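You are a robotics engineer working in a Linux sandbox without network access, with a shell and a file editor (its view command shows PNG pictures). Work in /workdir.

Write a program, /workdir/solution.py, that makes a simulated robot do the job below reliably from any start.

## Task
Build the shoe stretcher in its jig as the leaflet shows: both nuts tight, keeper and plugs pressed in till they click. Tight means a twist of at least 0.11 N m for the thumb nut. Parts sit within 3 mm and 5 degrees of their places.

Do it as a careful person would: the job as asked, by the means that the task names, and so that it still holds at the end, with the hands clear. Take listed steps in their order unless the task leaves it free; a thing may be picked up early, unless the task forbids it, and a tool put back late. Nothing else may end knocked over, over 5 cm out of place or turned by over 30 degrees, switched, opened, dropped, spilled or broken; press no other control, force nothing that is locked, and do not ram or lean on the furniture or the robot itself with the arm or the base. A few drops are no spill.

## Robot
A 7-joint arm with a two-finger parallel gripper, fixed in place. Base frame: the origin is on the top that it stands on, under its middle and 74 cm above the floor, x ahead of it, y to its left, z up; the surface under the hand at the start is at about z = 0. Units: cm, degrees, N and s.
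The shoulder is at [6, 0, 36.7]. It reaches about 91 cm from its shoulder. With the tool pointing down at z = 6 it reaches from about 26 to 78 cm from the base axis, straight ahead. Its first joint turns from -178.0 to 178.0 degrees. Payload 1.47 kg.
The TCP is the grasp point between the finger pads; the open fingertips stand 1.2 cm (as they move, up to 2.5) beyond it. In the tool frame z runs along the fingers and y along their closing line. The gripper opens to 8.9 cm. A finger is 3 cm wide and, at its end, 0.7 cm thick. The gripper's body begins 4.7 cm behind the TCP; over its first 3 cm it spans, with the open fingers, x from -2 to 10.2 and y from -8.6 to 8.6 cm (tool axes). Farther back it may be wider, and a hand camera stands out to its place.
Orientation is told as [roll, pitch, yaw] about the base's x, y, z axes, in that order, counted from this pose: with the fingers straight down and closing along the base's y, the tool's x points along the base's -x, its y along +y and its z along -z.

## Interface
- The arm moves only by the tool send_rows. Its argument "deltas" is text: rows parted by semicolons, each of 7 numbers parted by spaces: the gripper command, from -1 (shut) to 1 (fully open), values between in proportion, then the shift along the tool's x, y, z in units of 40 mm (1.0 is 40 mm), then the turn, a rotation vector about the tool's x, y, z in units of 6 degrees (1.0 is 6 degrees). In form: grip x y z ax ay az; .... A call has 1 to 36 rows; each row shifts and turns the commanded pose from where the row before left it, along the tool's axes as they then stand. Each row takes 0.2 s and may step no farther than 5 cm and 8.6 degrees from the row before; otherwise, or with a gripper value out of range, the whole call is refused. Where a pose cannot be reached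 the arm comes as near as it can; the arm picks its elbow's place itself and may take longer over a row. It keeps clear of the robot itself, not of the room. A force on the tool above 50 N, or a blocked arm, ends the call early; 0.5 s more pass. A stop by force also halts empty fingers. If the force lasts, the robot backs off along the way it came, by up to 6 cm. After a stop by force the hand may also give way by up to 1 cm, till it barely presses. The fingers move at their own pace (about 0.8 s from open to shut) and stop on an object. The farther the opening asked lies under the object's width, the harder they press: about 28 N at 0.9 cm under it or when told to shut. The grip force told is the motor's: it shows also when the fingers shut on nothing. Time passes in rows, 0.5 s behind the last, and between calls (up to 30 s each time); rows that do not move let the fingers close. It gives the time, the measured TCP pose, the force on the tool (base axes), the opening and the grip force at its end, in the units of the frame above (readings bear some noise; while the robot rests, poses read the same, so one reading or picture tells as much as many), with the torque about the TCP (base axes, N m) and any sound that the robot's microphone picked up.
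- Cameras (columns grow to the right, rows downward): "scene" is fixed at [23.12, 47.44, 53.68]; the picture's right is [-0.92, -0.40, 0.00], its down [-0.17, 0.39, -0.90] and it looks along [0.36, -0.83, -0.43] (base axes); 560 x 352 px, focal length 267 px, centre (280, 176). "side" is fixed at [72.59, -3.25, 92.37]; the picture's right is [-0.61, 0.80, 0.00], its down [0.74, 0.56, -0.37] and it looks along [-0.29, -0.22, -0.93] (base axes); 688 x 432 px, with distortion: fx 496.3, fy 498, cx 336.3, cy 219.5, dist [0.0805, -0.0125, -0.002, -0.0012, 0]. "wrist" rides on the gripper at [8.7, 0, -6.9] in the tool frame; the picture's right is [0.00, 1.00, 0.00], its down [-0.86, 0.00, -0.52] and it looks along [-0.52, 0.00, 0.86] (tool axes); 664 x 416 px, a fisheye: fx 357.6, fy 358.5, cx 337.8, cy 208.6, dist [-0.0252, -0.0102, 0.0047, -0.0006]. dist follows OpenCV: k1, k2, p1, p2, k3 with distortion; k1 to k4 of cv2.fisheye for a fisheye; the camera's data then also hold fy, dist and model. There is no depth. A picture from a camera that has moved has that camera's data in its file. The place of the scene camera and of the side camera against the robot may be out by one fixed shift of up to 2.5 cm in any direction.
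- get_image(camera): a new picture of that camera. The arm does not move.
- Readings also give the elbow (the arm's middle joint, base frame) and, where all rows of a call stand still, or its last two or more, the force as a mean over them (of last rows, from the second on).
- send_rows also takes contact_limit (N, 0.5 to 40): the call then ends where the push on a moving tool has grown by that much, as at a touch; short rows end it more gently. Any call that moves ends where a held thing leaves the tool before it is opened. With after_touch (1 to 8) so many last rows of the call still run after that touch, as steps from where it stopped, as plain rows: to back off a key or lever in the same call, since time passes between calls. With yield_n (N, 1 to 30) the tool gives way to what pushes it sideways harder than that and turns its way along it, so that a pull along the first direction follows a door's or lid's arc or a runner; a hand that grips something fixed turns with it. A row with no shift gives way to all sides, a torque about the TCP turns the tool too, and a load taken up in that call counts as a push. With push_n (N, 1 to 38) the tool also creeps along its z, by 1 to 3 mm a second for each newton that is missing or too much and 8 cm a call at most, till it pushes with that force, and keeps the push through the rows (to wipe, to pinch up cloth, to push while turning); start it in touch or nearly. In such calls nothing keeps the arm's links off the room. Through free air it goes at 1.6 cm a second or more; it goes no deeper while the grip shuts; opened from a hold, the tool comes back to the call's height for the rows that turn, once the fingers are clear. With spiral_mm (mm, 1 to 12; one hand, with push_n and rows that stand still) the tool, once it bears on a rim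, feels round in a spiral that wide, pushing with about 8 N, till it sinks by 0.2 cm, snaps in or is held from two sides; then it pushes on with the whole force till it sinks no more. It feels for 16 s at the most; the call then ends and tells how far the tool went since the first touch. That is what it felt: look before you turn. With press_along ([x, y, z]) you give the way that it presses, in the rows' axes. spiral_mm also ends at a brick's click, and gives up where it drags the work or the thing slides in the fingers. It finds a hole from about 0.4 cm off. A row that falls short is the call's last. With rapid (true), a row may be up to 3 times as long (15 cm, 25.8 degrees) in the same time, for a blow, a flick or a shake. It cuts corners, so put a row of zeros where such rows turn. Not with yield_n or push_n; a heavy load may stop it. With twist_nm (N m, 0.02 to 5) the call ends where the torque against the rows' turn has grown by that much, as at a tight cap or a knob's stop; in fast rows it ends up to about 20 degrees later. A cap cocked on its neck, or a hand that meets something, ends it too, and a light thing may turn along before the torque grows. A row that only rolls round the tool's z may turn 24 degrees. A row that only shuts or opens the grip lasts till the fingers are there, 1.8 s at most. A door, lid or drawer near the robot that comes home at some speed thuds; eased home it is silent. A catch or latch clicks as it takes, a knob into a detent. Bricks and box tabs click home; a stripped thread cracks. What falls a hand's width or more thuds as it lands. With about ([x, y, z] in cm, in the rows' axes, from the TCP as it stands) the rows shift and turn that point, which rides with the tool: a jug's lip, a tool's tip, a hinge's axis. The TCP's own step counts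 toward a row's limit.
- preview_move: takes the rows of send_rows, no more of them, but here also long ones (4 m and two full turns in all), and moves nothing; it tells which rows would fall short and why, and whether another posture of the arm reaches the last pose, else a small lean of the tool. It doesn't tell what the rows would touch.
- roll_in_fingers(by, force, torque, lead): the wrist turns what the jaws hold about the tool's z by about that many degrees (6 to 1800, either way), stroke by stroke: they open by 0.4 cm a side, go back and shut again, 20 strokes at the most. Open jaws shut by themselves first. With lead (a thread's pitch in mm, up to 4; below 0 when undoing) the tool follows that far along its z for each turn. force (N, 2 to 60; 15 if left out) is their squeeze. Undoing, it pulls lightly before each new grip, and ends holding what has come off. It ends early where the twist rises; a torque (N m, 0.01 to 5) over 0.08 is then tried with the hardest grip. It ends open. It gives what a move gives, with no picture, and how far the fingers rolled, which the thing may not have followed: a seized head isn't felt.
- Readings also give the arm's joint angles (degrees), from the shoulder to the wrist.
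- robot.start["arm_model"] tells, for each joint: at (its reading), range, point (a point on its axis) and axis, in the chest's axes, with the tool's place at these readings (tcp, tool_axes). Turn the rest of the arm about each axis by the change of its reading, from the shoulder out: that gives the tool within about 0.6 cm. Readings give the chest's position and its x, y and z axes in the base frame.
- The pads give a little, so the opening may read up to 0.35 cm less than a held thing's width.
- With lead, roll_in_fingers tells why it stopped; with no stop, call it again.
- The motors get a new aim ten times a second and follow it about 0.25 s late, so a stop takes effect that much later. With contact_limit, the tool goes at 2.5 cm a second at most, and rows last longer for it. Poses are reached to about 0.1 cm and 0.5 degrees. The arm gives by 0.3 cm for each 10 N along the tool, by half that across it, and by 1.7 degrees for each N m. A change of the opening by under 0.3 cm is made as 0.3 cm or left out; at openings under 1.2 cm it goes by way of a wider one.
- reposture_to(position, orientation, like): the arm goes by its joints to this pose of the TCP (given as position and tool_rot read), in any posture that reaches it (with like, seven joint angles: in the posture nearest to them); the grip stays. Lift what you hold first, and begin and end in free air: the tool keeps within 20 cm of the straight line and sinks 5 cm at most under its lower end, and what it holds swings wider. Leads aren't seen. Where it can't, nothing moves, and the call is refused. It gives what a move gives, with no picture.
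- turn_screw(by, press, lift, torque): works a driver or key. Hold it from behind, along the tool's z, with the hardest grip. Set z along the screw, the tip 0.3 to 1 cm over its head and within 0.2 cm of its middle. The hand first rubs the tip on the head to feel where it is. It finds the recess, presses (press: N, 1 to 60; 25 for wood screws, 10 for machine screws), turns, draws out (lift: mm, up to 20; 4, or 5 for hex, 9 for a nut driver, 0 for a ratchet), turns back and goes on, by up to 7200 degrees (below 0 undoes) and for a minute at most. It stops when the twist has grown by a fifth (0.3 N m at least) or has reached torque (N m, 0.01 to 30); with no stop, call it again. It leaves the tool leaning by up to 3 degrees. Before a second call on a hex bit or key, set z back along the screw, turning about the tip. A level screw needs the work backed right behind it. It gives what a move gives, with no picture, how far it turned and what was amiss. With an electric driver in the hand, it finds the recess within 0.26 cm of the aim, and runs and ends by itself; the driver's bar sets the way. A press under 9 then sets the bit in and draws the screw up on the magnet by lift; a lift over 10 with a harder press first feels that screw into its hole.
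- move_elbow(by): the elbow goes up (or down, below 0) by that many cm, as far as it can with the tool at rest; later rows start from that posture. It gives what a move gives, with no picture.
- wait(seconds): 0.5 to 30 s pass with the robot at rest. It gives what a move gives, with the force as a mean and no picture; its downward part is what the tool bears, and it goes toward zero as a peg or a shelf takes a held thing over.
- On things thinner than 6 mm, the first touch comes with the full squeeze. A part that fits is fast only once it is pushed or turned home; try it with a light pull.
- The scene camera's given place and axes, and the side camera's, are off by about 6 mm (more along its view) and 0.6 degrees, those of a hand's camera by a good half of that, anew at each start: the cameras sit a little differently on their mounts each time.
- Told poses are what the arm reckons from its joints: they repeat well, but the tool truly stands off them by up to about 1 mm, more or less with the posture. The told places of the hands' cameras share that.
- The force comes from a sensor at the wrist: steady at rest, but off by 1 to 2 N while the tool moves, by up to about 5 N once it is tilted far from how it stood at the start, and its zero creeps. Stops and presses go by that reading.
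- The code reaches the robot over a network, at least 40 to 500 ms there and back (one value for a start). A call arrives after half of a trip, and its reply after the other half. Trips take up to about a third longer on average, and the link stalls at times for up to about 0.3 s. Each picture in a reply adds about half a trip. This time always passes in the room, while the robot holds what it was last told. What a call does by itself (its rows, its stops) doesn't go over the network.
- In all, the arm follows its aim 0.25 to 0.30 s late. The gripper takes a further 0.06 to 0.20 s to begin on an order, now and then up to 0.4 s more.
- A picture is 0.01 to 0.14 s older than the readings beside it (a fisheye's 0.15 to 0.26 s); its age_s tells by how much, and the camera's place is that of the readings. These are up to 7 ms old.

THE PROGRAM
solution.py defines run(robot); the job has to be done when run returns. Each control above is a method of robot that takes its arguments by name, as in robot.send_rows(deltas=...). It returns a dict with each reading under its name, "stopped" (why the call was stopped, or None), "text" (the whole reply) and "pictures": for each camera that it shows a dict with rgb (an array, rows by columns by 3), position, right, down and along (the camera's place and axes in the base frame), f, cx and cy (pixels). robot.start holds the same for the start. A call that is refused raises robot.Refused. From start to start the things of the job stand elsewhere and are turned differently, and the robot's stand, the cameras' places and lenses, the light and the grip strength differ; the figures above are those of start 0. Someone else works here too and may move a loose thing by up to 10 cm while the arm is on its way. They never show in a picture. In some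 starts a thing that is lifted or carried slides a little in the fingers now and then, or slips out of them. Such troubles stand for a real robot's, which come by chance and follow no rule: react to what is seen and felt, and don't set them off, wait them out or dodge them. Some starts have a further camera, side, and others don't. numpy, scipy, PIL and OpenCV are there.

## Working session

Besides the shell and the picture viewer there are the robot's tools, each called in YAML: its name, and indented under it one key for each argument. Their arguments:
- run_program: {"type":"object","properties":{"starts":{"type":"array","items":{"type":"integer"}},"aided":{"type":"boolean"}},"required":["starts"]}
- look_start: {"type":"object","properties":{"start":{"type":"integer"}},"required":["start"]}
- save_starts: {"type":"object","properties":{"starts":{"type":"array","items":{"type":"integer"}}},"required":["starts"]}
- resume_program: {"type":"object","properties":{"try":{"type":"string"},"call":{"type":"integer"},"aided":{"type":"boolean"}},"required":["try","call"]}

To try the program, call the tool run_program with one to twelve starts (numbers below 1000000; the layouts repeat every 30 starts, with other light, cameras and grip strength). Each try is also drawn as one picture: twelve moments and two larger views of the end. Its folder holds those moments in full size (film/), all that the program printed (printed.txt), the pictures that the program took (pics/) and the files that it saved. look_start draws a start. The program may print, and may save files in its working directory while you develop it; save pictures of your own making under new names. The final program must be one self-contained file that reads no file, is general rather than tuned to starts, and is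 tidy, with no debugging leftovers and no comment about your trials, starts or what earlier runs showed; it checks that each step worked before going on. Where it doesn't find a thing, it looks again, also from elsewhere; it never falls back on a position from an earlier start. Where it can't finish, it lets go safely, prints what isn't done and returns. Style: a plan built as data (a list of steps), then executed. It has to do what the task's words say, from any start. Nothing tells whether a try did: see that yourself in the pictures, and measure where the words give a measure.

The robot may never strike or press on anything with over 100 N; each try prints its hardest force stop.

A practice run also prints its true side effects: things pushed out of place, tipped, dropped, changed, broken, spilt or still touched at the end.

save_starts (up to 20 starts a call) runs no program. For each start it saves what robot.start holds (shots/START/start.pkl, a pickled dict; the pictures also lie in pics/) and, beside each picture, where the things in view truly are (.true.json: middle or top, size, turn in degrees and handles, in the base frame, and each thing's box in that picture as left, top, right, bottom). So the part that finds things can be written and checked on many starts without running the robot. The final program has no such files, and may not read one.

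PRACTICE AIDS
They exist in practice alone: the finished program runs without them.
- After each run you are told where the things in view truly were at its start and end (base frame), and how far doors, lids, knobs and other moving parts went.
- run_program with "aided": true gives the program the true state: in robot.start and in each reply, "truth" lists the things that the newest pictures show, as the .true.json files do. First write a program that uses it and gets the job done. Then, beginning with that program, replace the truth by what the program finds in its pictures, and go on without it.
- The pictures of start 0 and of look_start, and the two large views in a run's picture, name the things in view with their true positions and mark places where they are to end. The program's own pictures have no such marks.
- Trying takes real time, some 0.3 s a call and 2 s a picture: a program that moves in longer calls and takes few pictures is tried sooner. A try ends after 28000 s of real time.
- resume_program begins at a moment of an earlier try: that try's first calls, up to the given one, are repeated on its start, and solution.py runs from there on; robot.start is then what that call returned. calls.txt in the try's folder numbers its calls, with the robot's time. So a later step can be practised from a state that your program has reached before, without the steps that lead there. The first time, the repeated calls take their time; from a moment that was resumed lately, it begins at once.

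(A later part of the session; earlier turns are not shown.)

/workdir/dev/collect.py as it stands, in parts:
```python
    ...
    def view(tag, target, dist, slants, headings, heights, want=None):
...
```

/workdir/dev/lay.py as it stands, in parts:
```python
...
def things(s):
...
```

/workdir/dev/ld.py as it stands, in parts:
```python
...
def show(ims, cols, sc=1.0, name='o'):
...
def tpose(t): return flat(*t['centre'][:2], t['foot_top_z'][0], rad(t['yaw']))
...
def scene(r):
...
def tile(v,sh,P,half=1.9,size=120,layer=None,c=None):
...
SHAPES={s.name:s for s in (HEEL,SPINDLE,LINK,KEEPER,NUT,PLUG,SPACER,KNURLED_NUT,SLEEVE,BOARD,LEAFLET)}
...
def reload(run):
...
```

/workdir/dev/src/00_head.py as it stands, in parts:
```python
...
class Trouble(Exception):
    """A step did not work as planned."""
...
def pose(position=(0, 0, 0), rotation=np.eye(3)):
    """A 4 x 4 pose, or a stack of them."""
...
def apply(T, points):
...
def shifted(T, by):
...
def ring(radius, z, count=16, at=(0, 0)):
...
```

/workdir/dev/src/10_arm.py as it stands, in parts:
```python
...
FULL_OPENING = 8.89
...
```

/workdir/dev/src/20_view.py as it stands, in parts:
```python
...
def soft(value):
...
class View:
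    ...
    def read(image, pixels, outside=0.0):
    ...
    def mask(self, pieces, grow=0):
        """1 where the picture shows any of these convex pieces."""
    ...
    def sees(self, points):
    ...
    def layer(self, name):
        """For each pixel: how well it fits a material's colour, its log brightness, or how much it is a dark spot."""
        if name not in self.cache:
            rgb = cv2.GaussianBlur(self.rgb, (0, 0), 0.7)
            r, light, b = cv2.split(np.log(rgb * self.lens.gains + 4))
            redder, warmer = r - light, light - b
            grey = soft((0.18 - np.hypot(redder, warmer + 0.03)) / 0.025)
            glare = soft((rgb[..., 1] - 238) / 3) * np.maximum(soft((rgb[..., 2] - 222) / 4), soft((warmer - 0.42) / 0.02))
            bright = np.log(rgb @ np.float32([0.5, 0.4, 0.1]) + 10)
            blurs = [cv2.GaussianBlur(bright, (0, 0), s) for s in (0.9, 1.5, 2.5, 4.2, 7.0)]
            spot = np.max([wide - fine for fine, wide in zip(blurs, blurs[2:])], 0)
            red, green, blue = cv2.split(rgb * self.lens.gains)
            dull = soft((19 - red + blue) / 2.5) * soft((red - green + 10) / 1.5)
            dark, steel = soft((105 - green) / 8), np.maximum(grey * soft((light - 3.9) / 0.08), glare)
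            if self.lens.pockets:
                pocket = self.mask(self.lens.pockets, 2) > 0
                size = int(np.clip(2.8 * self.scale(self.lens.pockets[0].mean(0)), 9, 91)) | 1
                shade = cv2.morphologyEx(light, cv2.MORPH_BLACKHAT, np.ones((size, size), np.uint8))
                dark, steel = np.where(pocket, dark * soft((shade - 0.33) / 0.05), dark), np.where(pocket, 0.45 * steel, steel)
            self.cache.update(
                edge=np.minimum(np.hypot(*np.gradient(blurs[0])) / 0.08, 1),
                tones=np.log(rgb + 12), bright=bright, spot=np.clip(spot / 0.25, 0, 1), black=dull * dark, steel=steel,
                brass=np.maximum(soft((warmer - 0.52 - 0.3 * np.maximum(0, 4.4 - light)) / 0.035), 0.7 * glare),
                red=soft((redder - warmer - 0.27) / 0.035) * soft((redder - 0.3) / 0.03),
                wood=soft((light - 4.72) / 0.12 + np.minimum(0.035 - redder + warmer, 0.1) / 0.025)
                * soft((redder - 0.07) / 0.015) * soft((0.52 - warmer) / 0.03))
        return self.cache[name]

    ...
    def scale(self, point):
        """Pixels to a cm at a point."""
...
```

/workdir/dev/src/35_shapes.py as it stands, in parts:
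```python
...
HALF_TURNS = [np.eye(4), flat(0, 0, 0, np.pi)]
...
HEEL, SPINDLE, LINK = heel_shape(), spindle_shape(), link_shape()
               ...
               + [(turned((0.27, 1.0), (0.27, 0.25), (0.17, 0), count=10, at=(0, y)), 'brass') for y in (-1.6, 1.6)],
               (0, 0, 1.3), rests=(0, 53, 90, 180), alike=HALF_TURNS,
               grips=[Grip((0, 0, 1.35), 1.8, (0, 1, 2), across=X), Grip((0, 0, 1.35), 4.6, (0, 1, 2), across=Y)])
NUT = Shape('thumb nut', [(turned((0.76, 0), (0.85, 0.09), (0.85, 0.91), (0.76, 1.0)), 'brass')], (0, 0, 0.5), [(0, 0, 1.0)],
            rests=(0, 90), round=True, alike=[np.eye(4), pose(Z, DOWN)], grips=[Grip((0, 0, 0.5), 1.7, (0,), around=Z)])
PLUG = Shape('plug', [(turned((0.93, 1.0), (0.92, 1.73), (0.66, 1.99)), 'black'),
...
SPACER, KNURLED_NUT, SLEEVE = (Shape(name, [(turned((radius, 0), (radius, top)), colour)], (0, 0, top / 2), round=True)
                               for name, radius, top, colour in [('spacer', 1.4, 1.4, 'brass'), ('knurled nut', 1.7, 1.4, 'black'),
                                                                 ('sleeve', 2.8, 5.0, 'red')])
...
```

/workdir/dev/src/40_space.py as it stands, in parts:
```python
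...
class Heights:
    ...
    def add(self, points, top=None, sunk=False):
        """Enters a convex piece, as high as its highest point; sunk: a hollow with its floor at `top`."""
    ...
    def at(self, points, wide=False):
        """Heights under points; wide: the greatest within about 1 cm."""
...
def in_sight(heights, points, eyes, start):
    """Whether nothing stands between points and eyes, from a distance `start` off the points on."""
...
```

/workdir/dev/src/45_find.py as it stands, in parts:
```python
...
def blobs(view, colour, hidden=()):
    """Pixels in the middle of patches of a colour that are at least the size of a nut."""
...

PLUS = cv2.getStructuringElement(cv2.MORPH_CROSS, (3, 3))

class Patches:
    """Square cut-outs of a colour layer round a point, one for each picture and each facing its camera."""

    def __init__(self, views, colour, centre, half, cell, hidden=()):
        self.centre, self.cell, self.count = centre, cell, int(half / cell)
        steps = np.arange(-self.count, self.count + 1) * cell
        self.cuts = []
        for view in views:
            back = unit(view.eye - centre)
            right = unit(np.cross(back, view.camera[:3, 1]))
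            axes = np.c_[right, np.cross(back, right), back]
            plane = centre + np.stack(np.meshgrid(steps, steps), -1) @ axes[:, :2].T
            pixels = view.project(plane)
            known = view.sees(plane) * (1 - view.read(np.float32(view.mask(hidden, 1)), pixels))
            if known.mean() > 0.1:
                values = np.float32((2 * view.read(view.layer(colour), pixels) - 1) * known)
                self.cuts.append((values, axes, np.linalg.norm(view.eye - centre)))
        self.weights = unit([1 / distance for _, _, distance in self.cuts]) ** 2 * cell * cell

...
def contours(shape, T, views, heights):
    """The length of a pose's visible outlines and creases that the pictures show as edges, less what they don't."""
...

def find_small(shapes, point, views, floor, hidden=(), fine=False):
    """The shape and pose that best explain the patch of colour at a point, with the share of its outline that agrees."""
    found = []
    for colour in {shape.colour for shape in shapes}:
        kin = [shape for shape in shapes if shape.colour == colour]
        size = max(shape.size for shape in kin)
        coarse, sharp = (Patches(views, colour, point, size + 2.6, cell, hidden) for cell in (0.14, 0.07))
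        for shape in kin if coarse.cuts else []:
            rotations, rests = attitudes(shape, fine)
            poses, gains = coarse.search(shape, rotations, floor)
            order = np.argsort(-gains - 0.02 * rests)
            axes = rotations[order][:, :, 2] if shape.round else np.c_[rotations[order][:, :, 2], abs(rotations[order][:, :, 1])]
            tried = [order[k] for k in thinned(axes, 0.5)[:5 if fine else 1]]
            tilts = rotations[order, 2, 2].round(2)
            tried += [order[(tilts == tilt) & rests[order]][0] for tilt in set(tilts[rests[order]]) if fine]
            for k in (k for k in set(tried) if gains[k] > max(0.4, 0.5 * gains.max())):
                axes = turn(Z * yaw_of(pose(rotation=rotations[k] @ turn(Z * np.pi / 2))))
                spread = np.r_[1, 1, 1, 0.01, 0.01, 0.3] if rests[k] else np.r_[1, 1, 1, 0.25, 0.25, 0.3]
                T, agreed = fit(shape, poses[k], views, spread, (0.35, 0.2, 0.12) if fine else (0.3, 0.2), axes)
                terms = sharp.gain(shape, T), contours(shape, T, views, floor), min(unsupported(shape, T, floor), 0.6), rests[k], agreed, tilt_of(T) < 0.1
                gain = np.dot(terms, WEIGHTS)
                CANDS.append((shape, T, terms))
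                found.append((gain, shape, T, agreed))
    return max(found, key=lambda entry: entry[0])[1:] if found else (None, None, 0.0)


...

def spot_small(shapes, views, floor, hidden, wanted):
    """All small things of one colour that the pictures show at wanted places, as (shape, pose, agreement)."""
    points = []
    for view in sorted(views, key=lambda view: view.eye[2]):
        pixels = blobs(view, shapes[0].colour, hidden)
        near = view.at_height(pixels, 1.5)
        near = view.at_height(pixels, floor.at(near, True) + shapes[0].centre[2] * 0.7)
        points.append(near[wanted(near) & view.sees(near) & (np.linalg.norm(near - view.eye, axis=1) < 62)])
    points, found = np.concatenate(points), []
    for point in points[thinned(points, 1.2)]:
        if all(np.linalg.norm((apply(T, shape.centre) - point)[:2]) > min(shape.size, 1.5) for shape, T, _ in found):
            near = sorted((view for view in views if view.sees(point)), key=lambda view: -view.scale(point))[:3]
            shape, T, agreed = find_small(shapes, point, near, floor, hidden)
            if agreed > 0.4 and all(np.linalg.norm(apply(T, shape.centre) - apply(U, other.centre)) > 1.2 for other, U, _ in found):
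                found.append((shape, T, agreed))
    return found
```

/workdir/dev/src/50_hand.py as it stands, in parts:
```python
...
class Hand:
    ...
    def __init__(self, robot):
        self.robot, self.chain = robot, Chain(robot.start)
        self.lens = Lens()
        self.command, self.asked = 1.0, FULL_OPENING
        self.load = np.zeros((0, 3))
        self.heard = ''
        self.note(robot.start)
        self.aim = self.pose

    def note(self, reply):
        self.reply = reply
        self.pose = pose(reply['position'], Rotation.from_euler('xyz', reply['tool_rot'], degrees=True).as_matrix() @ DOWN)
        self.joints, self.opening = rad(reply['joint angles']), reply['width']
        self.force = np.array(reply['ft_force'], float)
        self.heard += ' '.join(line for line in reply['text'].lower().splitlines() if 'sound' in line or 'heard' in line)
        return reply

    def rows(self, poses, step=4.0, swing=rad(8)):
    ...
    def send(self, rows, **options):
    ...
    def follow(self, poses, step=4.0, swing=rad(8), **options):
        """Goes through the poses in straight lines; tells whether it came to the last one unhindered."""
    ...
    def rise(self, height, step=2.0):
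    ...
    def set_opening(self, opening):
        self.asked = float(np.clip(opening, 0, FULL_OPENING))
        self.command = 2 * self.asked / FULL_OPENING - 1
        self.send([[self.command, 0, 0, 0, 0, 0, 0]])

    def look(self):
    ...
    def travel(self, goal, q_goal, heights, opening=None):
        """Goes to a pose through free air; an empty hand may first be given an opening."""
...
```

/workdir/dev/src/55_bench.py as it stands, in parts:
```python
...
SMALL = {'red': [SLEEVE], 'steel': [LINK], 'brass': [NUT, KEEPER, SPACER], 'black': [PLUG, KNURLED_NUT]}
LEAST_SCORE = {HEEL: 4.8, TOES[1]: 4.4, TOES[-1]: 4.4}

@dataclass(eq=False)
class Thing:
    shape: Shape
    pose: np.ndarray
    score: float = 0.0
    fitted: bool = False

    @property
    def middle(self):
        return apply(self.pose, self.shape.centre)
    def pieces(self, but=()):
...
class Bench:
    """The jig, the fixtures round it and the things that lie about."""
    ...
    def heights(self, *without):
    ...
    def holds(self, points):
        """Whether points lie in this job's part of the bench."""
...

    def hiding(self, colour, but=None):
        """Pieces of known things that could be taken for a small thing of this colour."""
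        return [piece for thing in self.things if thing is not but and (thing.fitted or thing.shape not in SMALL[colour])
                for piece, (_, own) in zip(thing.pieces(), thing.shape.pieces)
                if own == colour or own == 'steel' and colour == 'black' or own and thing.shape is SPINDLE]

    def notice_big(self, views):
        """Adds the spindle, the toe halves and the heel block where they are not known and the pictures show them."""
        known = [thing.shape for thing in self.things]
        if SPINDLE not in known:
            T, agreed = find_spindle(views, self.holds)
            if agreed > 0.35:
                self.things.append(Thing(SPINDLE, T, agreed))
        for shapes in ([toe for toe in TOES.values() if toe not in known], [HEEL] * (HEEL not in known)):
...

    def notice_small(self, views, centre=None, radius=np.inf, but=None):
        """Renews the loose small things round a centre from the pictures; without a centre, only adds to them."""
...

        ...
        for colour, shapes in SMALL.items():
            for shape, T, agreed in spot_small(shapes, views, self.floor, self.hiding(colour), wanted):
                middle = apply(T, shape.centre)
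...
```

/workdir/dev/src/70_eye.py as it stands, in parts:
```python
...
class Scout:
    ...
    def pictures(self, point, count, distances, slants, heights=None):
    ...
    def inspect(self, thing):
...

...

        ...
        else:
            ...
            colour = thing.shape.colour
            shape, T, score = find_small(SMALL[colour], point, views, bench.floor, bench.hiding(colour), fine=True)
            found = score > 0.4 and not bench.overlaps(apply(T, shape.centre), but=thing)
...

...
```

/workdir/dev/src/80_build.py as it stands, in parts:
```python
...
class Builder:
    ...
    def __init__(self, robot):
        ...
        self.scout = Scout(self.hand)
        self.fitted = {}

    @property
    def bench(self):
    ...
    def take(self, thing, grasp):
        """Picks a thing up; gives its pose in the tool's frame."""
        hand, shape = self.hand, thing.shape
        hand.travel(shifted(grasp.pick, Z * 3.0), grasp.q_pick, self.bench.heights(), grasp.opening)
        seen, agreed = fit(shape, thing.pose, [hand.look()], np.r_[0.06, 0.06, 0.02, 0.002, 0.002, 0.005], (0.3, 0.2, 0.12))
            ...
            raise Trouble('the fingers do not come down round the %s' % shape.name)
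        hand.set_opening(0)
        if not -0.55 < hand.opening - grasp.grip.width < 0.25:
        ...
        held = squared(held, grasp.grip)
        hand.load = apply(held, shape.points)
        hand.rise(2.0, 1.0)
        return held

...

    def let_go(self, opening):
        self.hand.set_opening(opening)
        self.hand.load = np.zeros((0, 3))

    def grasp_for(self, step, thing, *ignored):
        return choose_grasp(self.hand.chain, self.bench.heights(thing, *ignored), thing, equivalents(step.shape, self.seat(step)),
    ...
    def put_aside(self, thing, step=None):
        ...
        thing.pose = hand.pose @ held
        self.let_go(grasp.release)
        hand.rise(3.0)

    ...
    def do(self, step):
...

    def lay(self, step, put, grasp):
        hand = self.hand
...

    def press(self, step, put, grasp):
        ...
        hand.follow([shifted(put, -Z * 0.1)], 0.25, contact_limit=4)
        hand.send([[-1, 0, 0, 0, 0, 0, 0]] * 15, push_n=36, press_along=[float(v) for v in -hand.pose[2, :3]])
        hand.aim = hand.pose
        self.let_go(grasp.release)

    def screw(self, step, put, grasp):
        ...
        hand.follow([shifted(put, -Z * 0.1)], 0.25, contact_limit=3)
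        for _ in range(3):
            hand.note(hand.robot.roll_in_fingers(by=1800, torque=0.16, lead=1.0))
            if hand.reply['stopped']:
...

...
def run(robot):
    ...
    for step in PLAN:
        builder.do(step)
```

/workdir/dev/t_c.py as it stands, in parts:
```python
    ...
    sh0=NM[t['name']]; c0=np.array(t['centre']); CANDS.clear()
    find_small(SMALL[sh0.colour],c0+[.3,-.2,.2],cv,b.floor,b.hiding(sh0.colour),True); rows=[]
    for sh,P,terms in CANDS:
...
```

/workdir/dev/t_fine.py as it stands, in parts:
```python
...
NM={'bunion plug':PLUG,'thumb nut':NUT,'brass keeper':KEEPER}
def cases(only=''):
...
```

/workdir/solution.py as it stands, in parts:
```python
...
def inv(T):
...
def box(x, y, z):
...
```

```bash
cd /workdir; python - <<'EOF'
p='dev/src/20_view.py'; s=open(p).read()
s=s.replace("dull = soft((19 - red + blue) / 2.5) * soft","dull = (0.62 * soft((19 - red + blue) / 2.5) + 0.38 * soft((6 - red + blue) / 2)) * soft")
open(p,'w').write(s)
p='dev/src/35_shapes.py'; s=open(p).read()
s=s.replace("               (0, 0, 1.3), rests=(0, 53, 90, 180), alike=HALF_TURNS,","               (0, 0, 1.3), rests=(0, 53, 90, 180), alike=HALF_TURNS,\n               creases=[box((-0.9, 0.9), (-2.3, 2.3), [z])[[0, 1, 3, 2]] for z in (1.0, 1.7)],")
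s=s.replace("            rests=(0, 90), round=True, alike","            creases=[ring(r, z, 20) for r in (0.8, 0.27) for z in (0, 1.0)], rests=(0, 90), round=True, alike")
open(p,'w').write(s)
EOF
python dev/t_c.py plug;  python dev/t_c.py keeper; cp dev/o.png dev/o2.png; python dev/t_c.py nut; python dev/t_fine.py keeper all; python dev/t_fine.py nut all
```

```text
8 {'name': 'bunion plug', 'centre': [32.9, -1.0, 1.0], 'size': [1.9, 1.9, 2.0], 'yaw': 69.0, 'tilt': 180, 'foot_top_z': [0.0, 2.0]} NONE
[0.   0.16 0.32 0.33 0.42 0.55 0.58 0.61 0.69 0.72 0.75 0.85 0.94 1.   1.03 1.04 1.06 1.07 1.07 1.15 1.15 1.23 1.23 1.28 1.28 1.28 1.29 1.31 1.32 1.33 1.36 1.37 1.38 1.45 1.46 1.5  1.51 1.54 1.55
 1.57 1.66 1.67 1.69]
good terms [[0.867 1.045 0.    0.    0.466 0.   ]
 [1.042 3.681 0.    1.    0.701 0.   ]
 [1.633 6.798 0.028 1.    0.846 1.   ]]
[1.27 2.27 2.4  2.71 2.76 2.8  2.89 3.   3.18 3.2  3.41]
good terms [[ 2.592  3.109  0.     0.     0.702  0.   ]
 [ 2.735  6.123  0.     0.     0.71   0.   ]
 [ 5.489 10.231  0.006  1.     0.782  1.   ]]
11 {'name': 'thumb nut', 'centre': [51.5, -26.0, 0.5], 'size': [1.7, 1.7, 1.0], 'yaw': 133.0, 'tilt': 0, 'foot_top_z': [0.0, 1.0]} NONE
11 [38.3, -7.8, 0.5] 0
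    False thumb nut 56 0.44 [0.61 1.74 0.18 0.   0.5  0.  ]
[-10.1    0.     0.48   0.59   0.75   0.77   0.81   0.83   1.09   1.13   1.16   1.17   1.2    1.27   1.28   1.28   1.3    1.4    1.4    1.47   1.59   1.61]
good terms [[1.247 1.564 0.    0.    0.687 0.   ]
 [1.277 2.637 0.    0.    0.812 0.   ]
 [1.722 4.537 0.    1.    0.949 1.   ]]
11 keeper [ 0.13 -0.04 -0.16] a0.81 tilt 15/15 slants [56, 55] apart 92 d [16, 15]
14 keeper [-0.04  0.02 -0.01] a0.83 tilt 179/180 slants [56, 56] apart 72 d [16, 15]
15 keeper [-0.09 -0.01 -0.19] a0.77 tilt 0/0 slants [56, 55] apart 100 d [16, 15]
19 keeper [ 0.03 -0.04 -0.15] a0.71 tilt 0/0 slants [55, 56] apart 111 d [15, 16]
20 keeper [-0.    0.03 -0.01] a0.70 tilt 40/46 slants [58, 58] apart 93 d [15, 15]
24 keeper [-0.05  0.1  -0.17] a0.91 tilt 0/0 slants [56, 56] apart 72 d [15, 16]
27 keeper [-0.02 -0.05 -0.26] a0.88 tilt 0/0 slants [57, 58] apart 72 d [15, 15]
28 keeper [-0.06  0.02 -0.25] a0.80 tilt 0/0 slants [57, 56] apart 72 d [15, 15]
3 keeper [-0.03  0.02 -0.07] a0.78 tilt 90/90 slants [57, 58] apart 83 d [15, 15]
6 keeper [ 0.01  0.06 -0.13] a0.71 tilt 179/180 slants [56, 57] apart 83 d [15, 15]
8 keeper [-0.05  0.12 -0.08] a0.78 tilt 0/0 slants [56, 56] apart 71 d [15, 14]
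2 of 11 mean [-0.011  0.029 -0.107  0.778] sd [0.059 0.052 0.064 0.063] mina 0.7016917088663286 9s
11 {'name': 'thumb nut', 'centre': [51.5, -26.0, 0.5], 'size': [1.7, 1.7, 1.0], 'yaw': 133.0, 'tilt': 0, 'foot_top_z': [0.0, 1.0]} NONE
11 thumb nut [0.41 0.03 0.16] a0.50 tilt 56/0 slants [57, 56] apart 82 d [16, 16]
14 thumb nut [-0.01 -0.09 -0.04] a0.95 tilt 0/0 slants [56, 55] apart 92 d [16, 15]
14 thumb nut [-0.06 -0.06 -0.01] a0.95 tilt 0/0 slants [55, 57] apart 72 d [15, 16]
15 thumb nut [ 0.04 -0.02 -0.05] a0.97 tilt 1/0 slants [56, 56] apart 71 d [15, 16]
15 thumb nut [-0.07  0.04 -0.2 ] a0.87 tilt 0/0 slants [55, 56] apart 82 d [15, 16]
19 thumb nut [ 0.08 -0.03 -0.08] a0.76 tilt 45/45 slants [56, 56] apart 70 d [16, 16]
19 thumb nut [ 0.1  -0.01 -0.07] a0.95 tilt 0/0 slants [55, 56] apart 82 d [15, 15]
20 thumb nut [-0.01 -0.   -0.03] a0.97 tilt 0/0 slants [57, 58] apart 109 d [15, 15]
20 thumb nut [-0.03 -0.02 -0.04] a0.97 tilt 0/0 slants [58, 57] apart 110 d [15, 15]
24 thumb nut [-0.09  0.01 -0.05] a0.97 tilt 0/0 slants [55, 56] apart 83 d [15, 16]
24 thumb nut [-0.11  0.09 -0.06] a0.96 tilt 0/0 slants [57, 56] apart 72 d [16, 16]
27 thumb nut [ 0.12 -0.01 -0.15] a0.97 tilt 0/0 slants [58, 57] apart 72 d [15, 15]
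27 thumb nut [ 0.15 -0.05 -0.13] a0.82 tilt 41/41 slants [56, 56] apart 73 d [15, 22]
28 thumb nut [ 0.08 -0.09 -0.19] a0.86 tilt 89/90 slants [56, 57] apart 71 d [15, 15]
28 thumb nut [-0.1  -0.04 -0.09] a0.92 tilt 0/0 slants [56, 48] apart 94 d [15, 15]
3 thumb nut [-0.06  0.   -0.03] a0.95 tilt 0/0 slants [56, 57] apart 74 d [15, 15]
3 thumb nut [ 0.03  0.09 -0.03] a0.97 tilt 0/0 slants [57, 57] apart 113 d [15, 15]
6 thumb nut [ 0.02  0.07 -0.11] a0.92 tilt 0/0 slants [57, 57] apart 73 d [15, 15]
6 thumb nut [ 0.06 -0.03 -0.13] a0.95 tilt 0/0 slants [57, 56] apart 84 d [15, 15]
8 thumb nut [-0.09  0.05  0.01] a0.89 tilt 0/0 slants [56, 56] apart 71 d [15, 15]
8 thumb nut [-0.04 -0.05  0.01] a0.69 tilt 0/0 slants [56, 56] apart 99 d [15, 14]
1 of 22 mean [ 0.    -0.007 -0.072  0.912] sd [0.076 0.052 0.059 0.077] mina 0.6872978370735883 14s
```

```bash
cd /workdir; cat > dev/t_x.py <<'EOF'
exec(open('/workdir/dev/t_fine.py').read().split("if __name__")[0])
ims=[]
for r,b,t,cv in cases(''):
    if t['name']!='bunion plug' and r in('11','8') or t['centre']==[32.9,-1.0,1.0]:
        print(r,t,cv[0].lens.gains)
        for v in cv: ims+=tile(v,NM[t['name']],tpose(t),c=np.array(t['centre']))
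show(ims,12)
EOF
python dev/t_x.py
```

```text
11 {'name': 'thumb nut', 'centre': [51.5, -26.0, 0.5], 'size': [1.7, 1.7, 1.0], 'yaw': 133.0, 'tilt': 0, 'foot_top_z': [0.0, 1.0]} [1.227 1.149 1.264]
11 {'name': 'brass keeper', 'centre': [54.9, -4.8, 1.3], 'size': [1.8, 4.6, 1.7], 'yaw': -46.0, 'tilt': 15, 'foot_top_z': [-0.2, 2.7]} [1.227 1.149 1.264]
11 {'name': 'thumb nut', 'centre': [38.3, -7.8, 0.5], 'size': [1.7, 1.7, 1.0], 'yaw': -131.0, 'tilt': 0, 'foot_top_z': [0.0, 1.0]} [1.227 1.149 1.264]
8 {'name': 'brass keeper', 'centre': [37.1, -28.8, 1.7], 'size': [1.8, 4.6, 1.7], 'yaw': 119.0, 'tilt': 0, 'foot_top_z': [0.8, 2.5]} [1.34  1.272 1.368]
8 {'name': 'bunion plug', 'centre': [32.9, -1.0, 1.0], 'size': [1.9, 1.9, 2.0], 'yaw': 69.0, 'tilt': 180, 'foot_top_z': [0.0, 2.0]} [1.34  1.272 1.368]
8 {'name': 'thumb nut', 'centre': [18.2, -40.4, 0.5], 'size': [1.7, 1.7, 1.0], 'yaw': -49.0, 'tilt': 0, 'foot_top_z': [0.0, 1.0]} [1.34  1.272 1.368]
8 {'name': 'thumb nut', 'centre': [30.1, -50.8, 0.5], 'size': [1.7, 1.7, 1.0], 'yaw': 15.0, 'tilt': 0, 'foot_top_z': [0.0, 1.0]} [1.34  1.272 1.368]
```

View /workdir/dev/o.png

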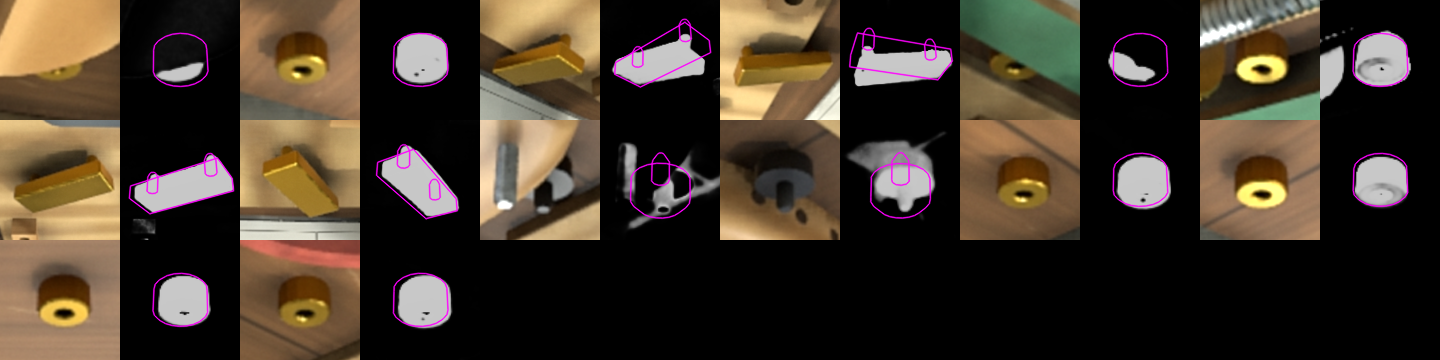

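```bash
cd /workdir; python - <<'EOF'
p='dev/src/45_find.py'; s=open(p).read()
s=s.replace("def __init__(self, views, colour, centre, half, cell, hidden=()):","def __init__(self, views, colour, centre, size, cell, scene):")
s=s.replace("centre, cell, int(half / cell)","centre, cell, int((size + 2.6) / cell)")
s=s.replace("known = view.sees(plane) * (1 - view.read(np.float32(view.mask(hidden, 1)), pixels))","known = view.sees(plane) * (1 - view.read(np.float32(view.mask(scene.hidden, 1)), pixels))\n            sight = in_sight(scene.heights, plane[::3, ::3] + Z * 0.2, view.eye, size + 0.3)\n            known = known * cv2.resize(np.float32(sight), known.shape) ** 2 * 0.9 + 0.1 * known")
s=s.replace("def find_small(shapes, point, views, floor, hidden=(), fine=False):","def find_small(shapes, point, views, scene, fine=False):")
s=s.replace("    found = []\n    for colour in {shape.colour","    found, floor = [], scene.floor\n    for colour in {shape.colour")
s=s.replace("Patches(views, colour, point, size + 2.6, cell, hidden)","Patches(views, colour, point, size, cell, scene)")
s=s.replace("contours(shape, T, views, floor)","contours(shape, T, views, scene.heights)")
s=s.replace("def spot_small(shapes, views, floor, hidden, wanted):","def spot_small(shapes, views, scene, wanted):")
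s=s.replace("blobs(view, shapes[0].colour, hidden)","blobs(view, shapes[0].colour, scene.hidden)").replace("floor.at(near, True) + shapes","scene.floor.at(near, True) + shapes")
s=s.replace("find_small(shapes, point, near, floor, hidden)","find_small(shapes, point, near, scene)")
s=s.replace("PLUS = cv2","""@dataclass
class Scene:
    \"\"\"What a small thing may rest on, what may stand before it, and pieces that could be taken for it.\"\"\"
    floor: Heights
    heights: Heights
    hidden: list


PLUS = cv2""")
s=s.replace("\n\n\n\n\ndef spot_small","\n\n\ndef spot_small")
open(p,'w').write(s)
p='dev/src/55_bench.py'; s=open(p).read()
old=s[s.index("    def hiding("):s.index("    def notice_big")]
s=s.replace(old,'''    def scene(self, colour):
        """The surroundings in which to look for loose small things of a colour."""
        others = [thing for thing in self.things if thing.fitted or thing.shape not in SMALL[colour]]
        hidden = [piece for thing in others for piece, (_, own) in zip(thing.pieces(), thing.shape.pieces)
                  if own == colour or own == 'steel' and colour == 'black' or own and thing.shape is SPINDLE]
        return Scene(self.floor, self.heights(*(t for t in self.things if t.shape not in LEAST_SCORE)), hidden)

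''')
s=s.replace("spot_small(shapes, views, self.floor, self.hiding(colour), wanted)","spot_small(shapes, views, self.scene(colour), wanted)")
open(p,'w').write(s)
p='dev/src/70_eye.py'; s=open(p).read()
s=s.replace("views, bench.floor, bench.hiding(colour), fine=True)","views, bench.scene(colour), fine=True)")
open(p,'w').write(s)
EOF
sed -i 's/cv,b.floor,b.hiding(sh0.colour),True/cv,b.scene(sh0.colour),True/' dev/t_c.py dev/t_fine.py
python dev/t_c.py plug;  python dev/t_c.py nut; cat dev/t_s2.py
```

```text
[0.16 0.32 0.33 0.42 0.43 0.55 0.58 0.61 0.69 0.72 0.75 0.85 0.94 1.   1.03 1.04 1.06 1.06 1.07 1.15 1.15 1.23 1.23 1.28 1.28 1.29 1.31 1.31 1.32 1.33 1.36 1.37 1.38 1.45 1.46 1.5  1.51 1.54 1.55
 1.57 1.66 1.67 1.69]
good terms [[0.671 1.045 0.    0.    0.466 0.   ]
 [1.048 3.597 0.    1.    0.68  0.   ]
 [1.611 6.72  0.026 1.    0.846 1.   ]]
11 [38.3, -7.8, 0.5] 0
    False thumb nut 56 0.44 [0.61 1.74 0.18 0.   0.5  0.  ]
[-10.1    0.42   0.48   0.59   0.75   0.77   0.81   0.83   1.09   1.13   1.16   1.17   1.2    1.26   1.27   1.28   1.28   1.3    1.39   1.4    1.47   1.59]
good terms [[0.556 0.923 0.    0.    0.564 0.   ]
 [1.261 2.519 0.    0.    0.759 0.   ]
 [1.71  4.462 0.    1.    0.949 1.   ]]
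exec(open("ld.py").read())
NM={'bunion plug':'plug','thumb nut':'thumb nut','brass keeper':'keeper','toe link':'toe link','brass spacer':'spacer','knurled nut':'knurled nut','sanding sleeve':'sleeve'}
ims=[]
for r in sys.argv[1:] or RUNS:
    vs,d,J,T,sv,B,L,f,S=scene(r); t0=time.time()
    def wanted(p): q=apply(inv(J),p); l=apply(inv(L),p); return (abs(q[:,0])<46)&(q[:,1]>-28)&(q[:,1]<40)&~((l[:,1]>0)&(abs(l[:,0])<21))
    hidden=[apply(S,p) for p,_ in SPINDLE.pieces]
    found=[]
    for shapes in ([PLUG,KNURLED_NUT],[NUT,KEEPER,SPACER],[LINK]):
        found+=spot_small(shapes,sv,f,hidden,wanted)
    out=[]; used=set()
    for t in T:
        if t['name'] in NM and wanted(np.array([t['centre']]))[0] and t['name']!='sanding sleeve':
            k=min(range(len(found)),key=lambda k:np.linalg.norm(found[k][1][:2,3]-t['centre'][:2]))
            sh,P,a=found[k]; c=apply(P,(sh.points.min(0)+sh.points.max(0))/2); e=np.linalg.norm(c-t['centre'])
            if e>1.5: out.append('MISS '+t['name']); ims+=[crop(v,t['centre'],25,3)[0] for v in sv if v.sees(np.array(t['centre']))][:2]; continue
            used.add(k)
            out.append('%s%s %.1f %.2f%s'%('' if NM[t['name']]==sh.name else 'WRONG '+t['name']+'->',sh.name[:5],e,a,'' if abs(np.degrees(tilt_of(P))-t['tilt'])<20 else ' tilt %d/%d'%(np.degrees(tilt_of(P)),t['tilt'])))
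    for k,(sh,P,a) in enumerate(found):
        if k not in used: out.append('FALSE %s %.2f %s'%(sh.name,a,apply(inv(J),P[:3,3]).round(0))); ims+=[crop(v,P[:3,3],25,3)[0] for v in sv if v.sees(P[:3,3])][:1]
    print(r[4:],'%.1fs'%(time.time()-t0),' | '.join(out))
if ims: show(ims[:60],10)
```

```bash
cd /workdir; cat > dev/t_s4.py <<'EOF'
exec(open('/workdir/dev/ld.py').read())
NM={'bunion plug':'plug','thumb nut':'thumb nut','brass keeper':'keeper','toe link':'toe link','brass spacer':'spacer','knurled nut':'knurled nut','sanding sleeve':'sleeve'}
ims=[]
for run in sorted(glob.glob('/workdir/runs/%s*'%(sys.argv[1] if len(sys.argv)>1 else '013'))):
    vs,d=reload(run.split('/')[-1]); sv=vs[:d['survey']]; t0=time.time()
    b=Bench(d['jig'],d['board'],d['leaflet']); b.notice_big(sv); b.notice_small(sv)
    T={(t['name'],tuple(t['centre'])):t for v in sv for t in v.raw['truth']}.values()
    found=[t for t in b.things if t.shape in sum(SMALL.values(),[])]; out=[]; used=set()
    for t in T:
        c0=np.array(t['centre'])
        if t['name'] in NM and b.holds(c0[None])[0]:
            k=min(range(len(found)),key=lambda k:np.linalg.norm(found[k].middle[:2]-c0[:2])); th=found[k]; sh=th.shape
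            e=np.linalg.norm(apply(th.pose,(sh.points.min(0)+sh.points.max(0))/2)-c0)
            if e>1.5:
                out.append('MISS %s %s'%(t['name'],apply(inv(b.jig),c0).round(0)))
                for v in sorted([v for v in sv if v.sees(c0)],key=lambda v:-v.scale(c0))[:2]: ims+=tile(v,SHAPES[NM[t['name']]],tpose(t),2.5)
                continue
            used.add(k)
            if NM[t['name']]!=sh.name or e>.5: out.append('%s->%s %.1f a%.2f'%(t['name'],sh.name,e,th.score))
            else: out.append('%.2f'%th.score)
    for k,th in enumerate(found):
        if k not in used:
            out.append('FALSE %s %.2f %s'%(th.shape.name,th.score,apply(inv(b.jig),th.middle).round(0)))
            for v in sorted([v for v in sv if v.sees(th.middle)],key=lambda v:-v.scale(th.middle))[:1]: ims+=tile(v,th.shape,th.pose,2.5)
    print(run[-7:],'%.0fs'%(time.time()-t0),' | '.join(out))
if ims: show(ims[:96],12)
EOF
python dev/t_s4.py
```

```text
start11 6s 0.96 | brass keeper->keeper 0.7 a0.58 | 0.48 | 0.90 | 0.96 | 0.75 | 0.61 | 0.77 | 0.83 | 0.92 | 0.87 | FALSE knurled nut 0.89 [44. 11.  0.]
start14 5s 0.97 | 0.81 | 0.77 | bunion plug->plug 0.5 a0.95 | 0.88 | 0.85 | bunion plug->plug 1.0 a0.94 | 0.90 | 0.86 | 0.94 | 0.94 | knurled nut->knurled nut 0.8 a0.99
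start15 8s 0.94 | 0.66 | 0.77 | 0.81 | MISS bunion plug [7. 1. 2.] | 0.75 | 0.85 | 0.71 | 0.89 | 0.82 | 0.89 | FALSE toe link 0.40 [-19. -23.   1.] | FALSE knurled nut 0.90 [43. 19.  0.]
start19 7s 0.93 | 0.49 | 0.82 | 0.82 | 0.55 | MISS thumb nut [ 15. -14.   0.] | 0.97 | 0.88 | 0.84 | 0.88 | knurled nut->knurled nut 0.6 a0.92 | FALSE toe link 0.45 [-24. -24.   0.] | FALSE knurled nut 0.93 [43. 19.  0.]
start20 5s 0.98 | brass keeper->keeper 0.6 a0.54 | 0.82 | 0.94 | 0.91 | 0.82 | 0.80 | 0.84 | 0.84 | MISS brass spacer [37. 12.  1.] | knurled nut->knurled nut 1.1 a0.96 | knurled nut->knurled nut 1.0 a0.98 | FALSE spacer 0.94 [38. 12. -2.] | FALSE knurled nut 0.45 [-52.  44.   1.]
start24 6s 0.96 | 0.59 | 0.72 | 0.90 | 0.68 | 0.75 | 0.96 | 0.77 | 0.75 | 0.81 | 0.89 | FALSE toe link 0.42 [-19. -25.   0.] | FALSE knurled nut 0.84 [42. 19.  1.]
start27 7s 0.96 | 0.59 | 0.70 | 0.95 | 0.67 | 0.78 | 0.83 | bunion plug->plug 0.5 a0.96 | 0.46 | MISS brass spacer [37. 12.  1.] | knurled nut->knurled nut 0.6 a0.96 | knurled nut->knurled nut 1.0 a0.97 | FALSE spacer 0.93 [38. 12. -2.]
start28 6s 0.96 | 0.88 | 0.80 | 0.82 | 0.91 | 0.78 | 0.61 | bunion plug->plug 0.8 a0.94 | 0.86 | 0.77 | 0.97 | knurled nut->knurled nut 0.9 a0.97 | FALSE knurled nut 0.51 [-52.  44.   1.]
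_start3 8s 0.99 | 0.76 | 0.82 | 0.96 | 0.84 | 0.63 | 0.90 | 0.80 | 0.75 | sanding sleeve->sleeve 1.3 a0.63 | 0.87 | 0.89 | FALSE plug 0.41 [5. 2. 2.]
_start6 9s 0.95 | 0.75 | 0.73 | 0.71 | 0.95 | 0.67 | 0.97 | 0.97 | 0.76 | 0.91 | 0.84 | 0.86
_start8 6s 0.96 | 0.75 | 0.75 | 0.77 | 0.69 | 0.86 | 0.97 | 0.85 | 0.74 | 0.92 | 0.88 | FALSE knurled nut 0.91 [44. 11.  0.]
```

View /workdir/dev/o.png

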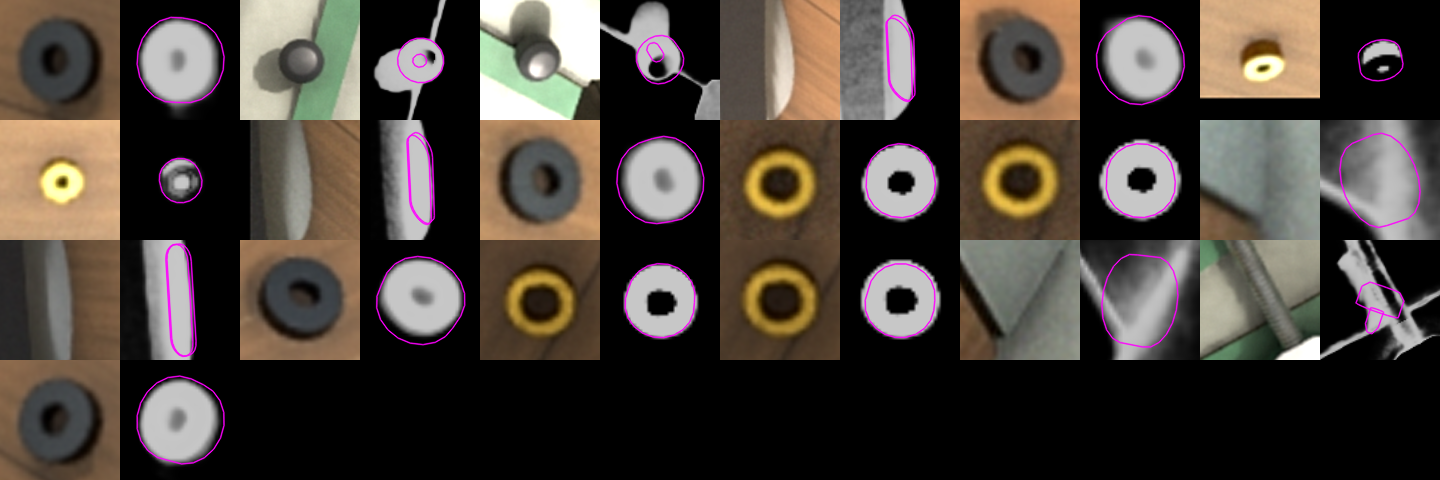

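```bash
cd /workdir; python - <<'EOF'
p='dev/src/20_view.py'; s=open(p).read()
s=s.replace("glare = soft((rgb[..., 1] - 238) / 3) * np.maximum(soft((rgb[..., 2] - 222) / 4), soft((warmer - 0.42) / 0.02))",
"glare = soft((rgb[..., 1] - 238) / 3) * np.maximum(soft((rgb[..., 2] - 222) / 4), soft((warmer - 0.42) / 0.02))\n            glare = np.maximum(glare, 0.85 * soft((rgb[..., 1] - 249) / 1.5))")
s=s.replace("dark * soft((shade - 0.33) / 0.05)","dark * (0.45 * soft((shade - 0.33) / 0.05) + 0.55 * soft((shade - 0.8) / 0.08))")
open(p,'w').write(s)
p='dev/src/35_shapes.py'; s=open(p).read()
s=s.replace("('spacer', 1.4, 1.4, 'brass')","('spacer', 1.3, 1.2, 'brass')"); open(p,'w').write(s)
EOF
grep -h -o '"name": "brass spacer"[^}]*' shots/14/pics/*.true.json | head -1;grep -h -A12 '"name": "brass spacer"' shots/14/pics/*.true.json | tr -d ' \n' | head -c 200; echo; python dev/t_s4.py; python dev/t_c.py plug
```

```text
"name": "brass spacer", "centre": [29.4, 17.1, 0.7], "size": [2.8, 2.8, 1.4], "yaw": -64.0, "tilt": 0, "foot_top_z": [0.0, 1.4], "box": [308, 213, 317, 222]
{"time_s":0.0,"things":[{"name":"toehalf","centre":[22.4,65.2,2.2],"size":[16.5,3.6,4.3],"yaw":0.0,"tilt":0,"foot_top_z":[0.0,4.3],"box":[277,133,312,144]},{"name":"toehalf","centre":[23.2,71.3,2.2],"
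start11 6s 0.96 | brass keeper->keeper 0.7 a0.58 | 0.48 | 0.90 | 0.96 | 0.75 | 0.61 | 0.78 | brass spacer->spacer 0.8 a0.82 | 0.92 | 0.87 | FALSE knurled nut 0.89 [44. 11.  0.]
start14 5s 0.97 | 0.81 | 0.77 | bunion plug->plug 0.5 a0.95 | 0.88 | 0.85 | bunion plug->plug 1.0 a0.94 | 0.90 | 0.83 | 0.94 | 0.94 | knurled nut->knurled nut 0.8 a0.99
start15 8s 0.94 | 0.66 | 0.77 | 0.81 | bunion plug->plug 0.8 a0.53 | 0.75 | 0.85 | 0.71 | 0.89 | brass spacer->spacer 0.8 a0.89 | 0.89 | FALSE toe link 0.40 [-19. -23.   1.] | FALSE knurled nut 0.90 [43. 19.  0.]
start19 7s 0.93 | 0.53 | 0.82 | 0.82 | 0.55 | MISS thumb nut [ 15. -14.   0.] | 0.97 | 0.88 | 0.84 | 0.71 | knurled nut->knurled nut 0.6 a0.92 | FALSE toe link 0.45 [-24. -24.   0.] | FALSE knurled nut 0.93 [43. 19.  0.]
start20 5s 0.98 | brass keeper->keeper 0.6 a0.54 | 0.82 | 0.94 | 0.91 | 0.82 | bunion plug->plug 0.6 a0.89 | 0.84 | 0.84 | 0.96 | knurled nut->knurled nut 1.1 a0.96 | knurled nut->knurled nut 1.0 a0.98 | FALSE knurled nut 0.45 [-52.  44.   1.]
start24 6s 0.96 | 0.59 | 0.72 | 0.90 | 0.68 | 0.75 | 0.96 | 0.77 | 0.75 | brass spacer->spacer 0.6 a0.87 | 0.89 | FALSE toe link 0.42 [-19. -25.   0.] | FALSE knurled nut 0.84 [42. 19.  1.]
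start27 7s 0.96 | 0.59 | 0.70 | 0.95 | 0.67 | 0.78 | 0.83 | bunion plug->plug 0.5 a0.96 | 0.46 | brass spacer->spacer 0.8 a0.98 | knurled nut->knurled nut 0.6 a0.96 | knurled nut->knurled nut 1.0 a0.97
start28 6s 0.96 | 0.88 | 0.80 | 0.82 | 0.91 | 0.78 | 0.61 | bunion plug->plug 0.8 a0.94 | 0.86 | 0.88 | 0.97 | knurled nut->knurled nut 0.9 a0.97 | FALSE knurled nut 0.51 [-52.  44.   1.]
_start3 8s 0.99 | 0.76 | 0.82 | 0.96 | 0.84 | 0.63 | 0.90 | 0.80 | 0.92 | sanding sleeve->sleeve 1.3 a0.63 | 0.87 | 0.89
_start6 9s 0.95 | 0.75 | 0.73 | 0.71 | 0.95 | 0.67 | 0.97 | 0.97 | 0.85 | 0.91 | 0.84 | 0.86
_start8 6s 0.96 | 0.75 | 0.75 | 0.77 | 0.69 | 0.86 | 0.97 | 0.85 | brass spacer->spacer 0.7 a0.86 | 0.92 | 0.88 | FALSE knurled nut 0.91 [44. 11.  0.]
[0.16 0.32 0.37 0.42 0.43 0.55 0.58 0.61 0.69 0.72 0.75 0.85 0.93 0.94 1.03 1.06 1.06 1.07 1.11 1.15 1.15 1.23 1.23 1.28 1.28 1.29 1.31 1.31 1.32 1.33 1.36 1.37 1.38 1.45 1.46 1.5  1.51 1.54 1.55
 1.57 1.66 1.67 1.69]
good terms [[0.671 1.045 0.    0.    0.466 0.   ]
 [1.048 3.597 0.    1.    0.68  0.   ]
 [1.61  6.72  0.026 1.    0.847 1.   ]]
```

```bash
cd /workdir; python - <<'EOF'
p='dev/src/35_shapes.py'; s=open(p).read()
s=s.replace("('spacer', 1.3, 1.2, 'brass')","('spacer', 1.35, 1.35, 'brass')"); open(p,'w').write(s)
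p='dev/src/50_hand.py'; s=open(p).read()
s=s.replace("        self.load = np.zeros((0, 3))\n        self.heard = ''\n","        self.load, self.gripped = np.zeros((0, 3)), 0.0\n")
s=s.replace("""        self.heard += ' '.join(line for line in reply['text'].lower().splitlines() if 'sound' in line or 'heard' in line)
        return reply
""","""        if self.gripped and (self.opening < 0.4 * self.gripped or 'left the tool' in (reply['stopped'] or '')):
            self.load, self.gripped, self.aim = np.zeros((0, 3)), 0.0, self.pose
            raise Trouble('a part slipped out of the fingers')
        return reply
""")
s=s.replace("""        self.command = 2 * self.asked / FULL_OPENING - 1
""","""        self.command = 2 * self.asked / FULL_OPENING - 1
        self.load, self.gripped = np.zeros((0, 3)), 0.0
""")
open(p,'w').write(s)
p='dev/src/80_build.py'; s=open(p).read()
s=s.replace("        hand.load = apply(held, shape.points)\n","        hand.load, hand.gripped = apply(held, shape.points), hand.opening\n")
s=s.replace("""        hand, shape = self.hand, thing.shape
        hand.travel(""","""        hand, shape, self.busy = self.hand, thing.shape, thing
        hand.travel(""")
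s=s.replace("""    def let_go(self, opening):
        self.hand.set_opening(opening)
        self.hand.load = np.zeros((0, 3))

""","").replace("self.let_go(","hand.set_opening(")
s=s.replace("        self.fitted = {}\n","        self.fitted, self.busy = {}, None\n")
s=s.replace("""    def lay(self""","""    def recover(self):
        \"\"\"After a trouble: frees the hand, forgets where the part in work was, and looks round the spot.\"\"\"
        hand, bench = self.hand, self.bench
        spot = hand.pose[:3, 3] * (1, 1, 0)
        if hand.gripped:
            hand.follow([shifted(hand.aim, -Z * hand.aim[2, 3])], 0.5, contact_limit=4)
            hand.set_opening(hand.opening + 0.8)
        hand.rise(4.0)
        if self.busy in bench.things and not self.busy.fitted:
            bench.things.remove(self.busy)
        self.busy = None
        views = self.scout.pictures(spot, 2, (30, 36, 43), (10, 20, 30, 40, 50))
        bench.notice_big(views)
        bench.notice_small(views, spot, 12)

    def lay(self""")
s=s.replace("""        hand.send([[-1, 0, 0, 0, 0, 0, 0]] * 15, push_n=36, press_along=[float(v) for v in -hand.pose[2, :3]])
""","""        hand.send([[-1, 0, 0, 0, 0, 0, 0]] * 15, push_n=36, spiral_mm=3, press_along=[float(v) for v in -hand.pose[2, :3]])
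        hand.send([[-1, 0, 0, 0, 0, 0, 0]] * 10, push_n=38, press_along=[float(v) for v in -hand.pose[2, :3]])
""")
s=s.replace("""        for _ in range(3):
            hand.note(hand.robot.roll""","""        hand.gripped = 0.0
        for _ in range(4):
            hand.note(hand.robot.roll""")
s=s.replace("""        builder.do(step)
""","""        for _ in range(4):
            try:
                builder.do(step)
                break
            except Trouble:
                builder.recover()
        else:
            return
""")
open(p,'w').write(s)
EOF
dev/mk; python dev/lay.py 2>/dev/null | head -0
```

```text
(no output)
```

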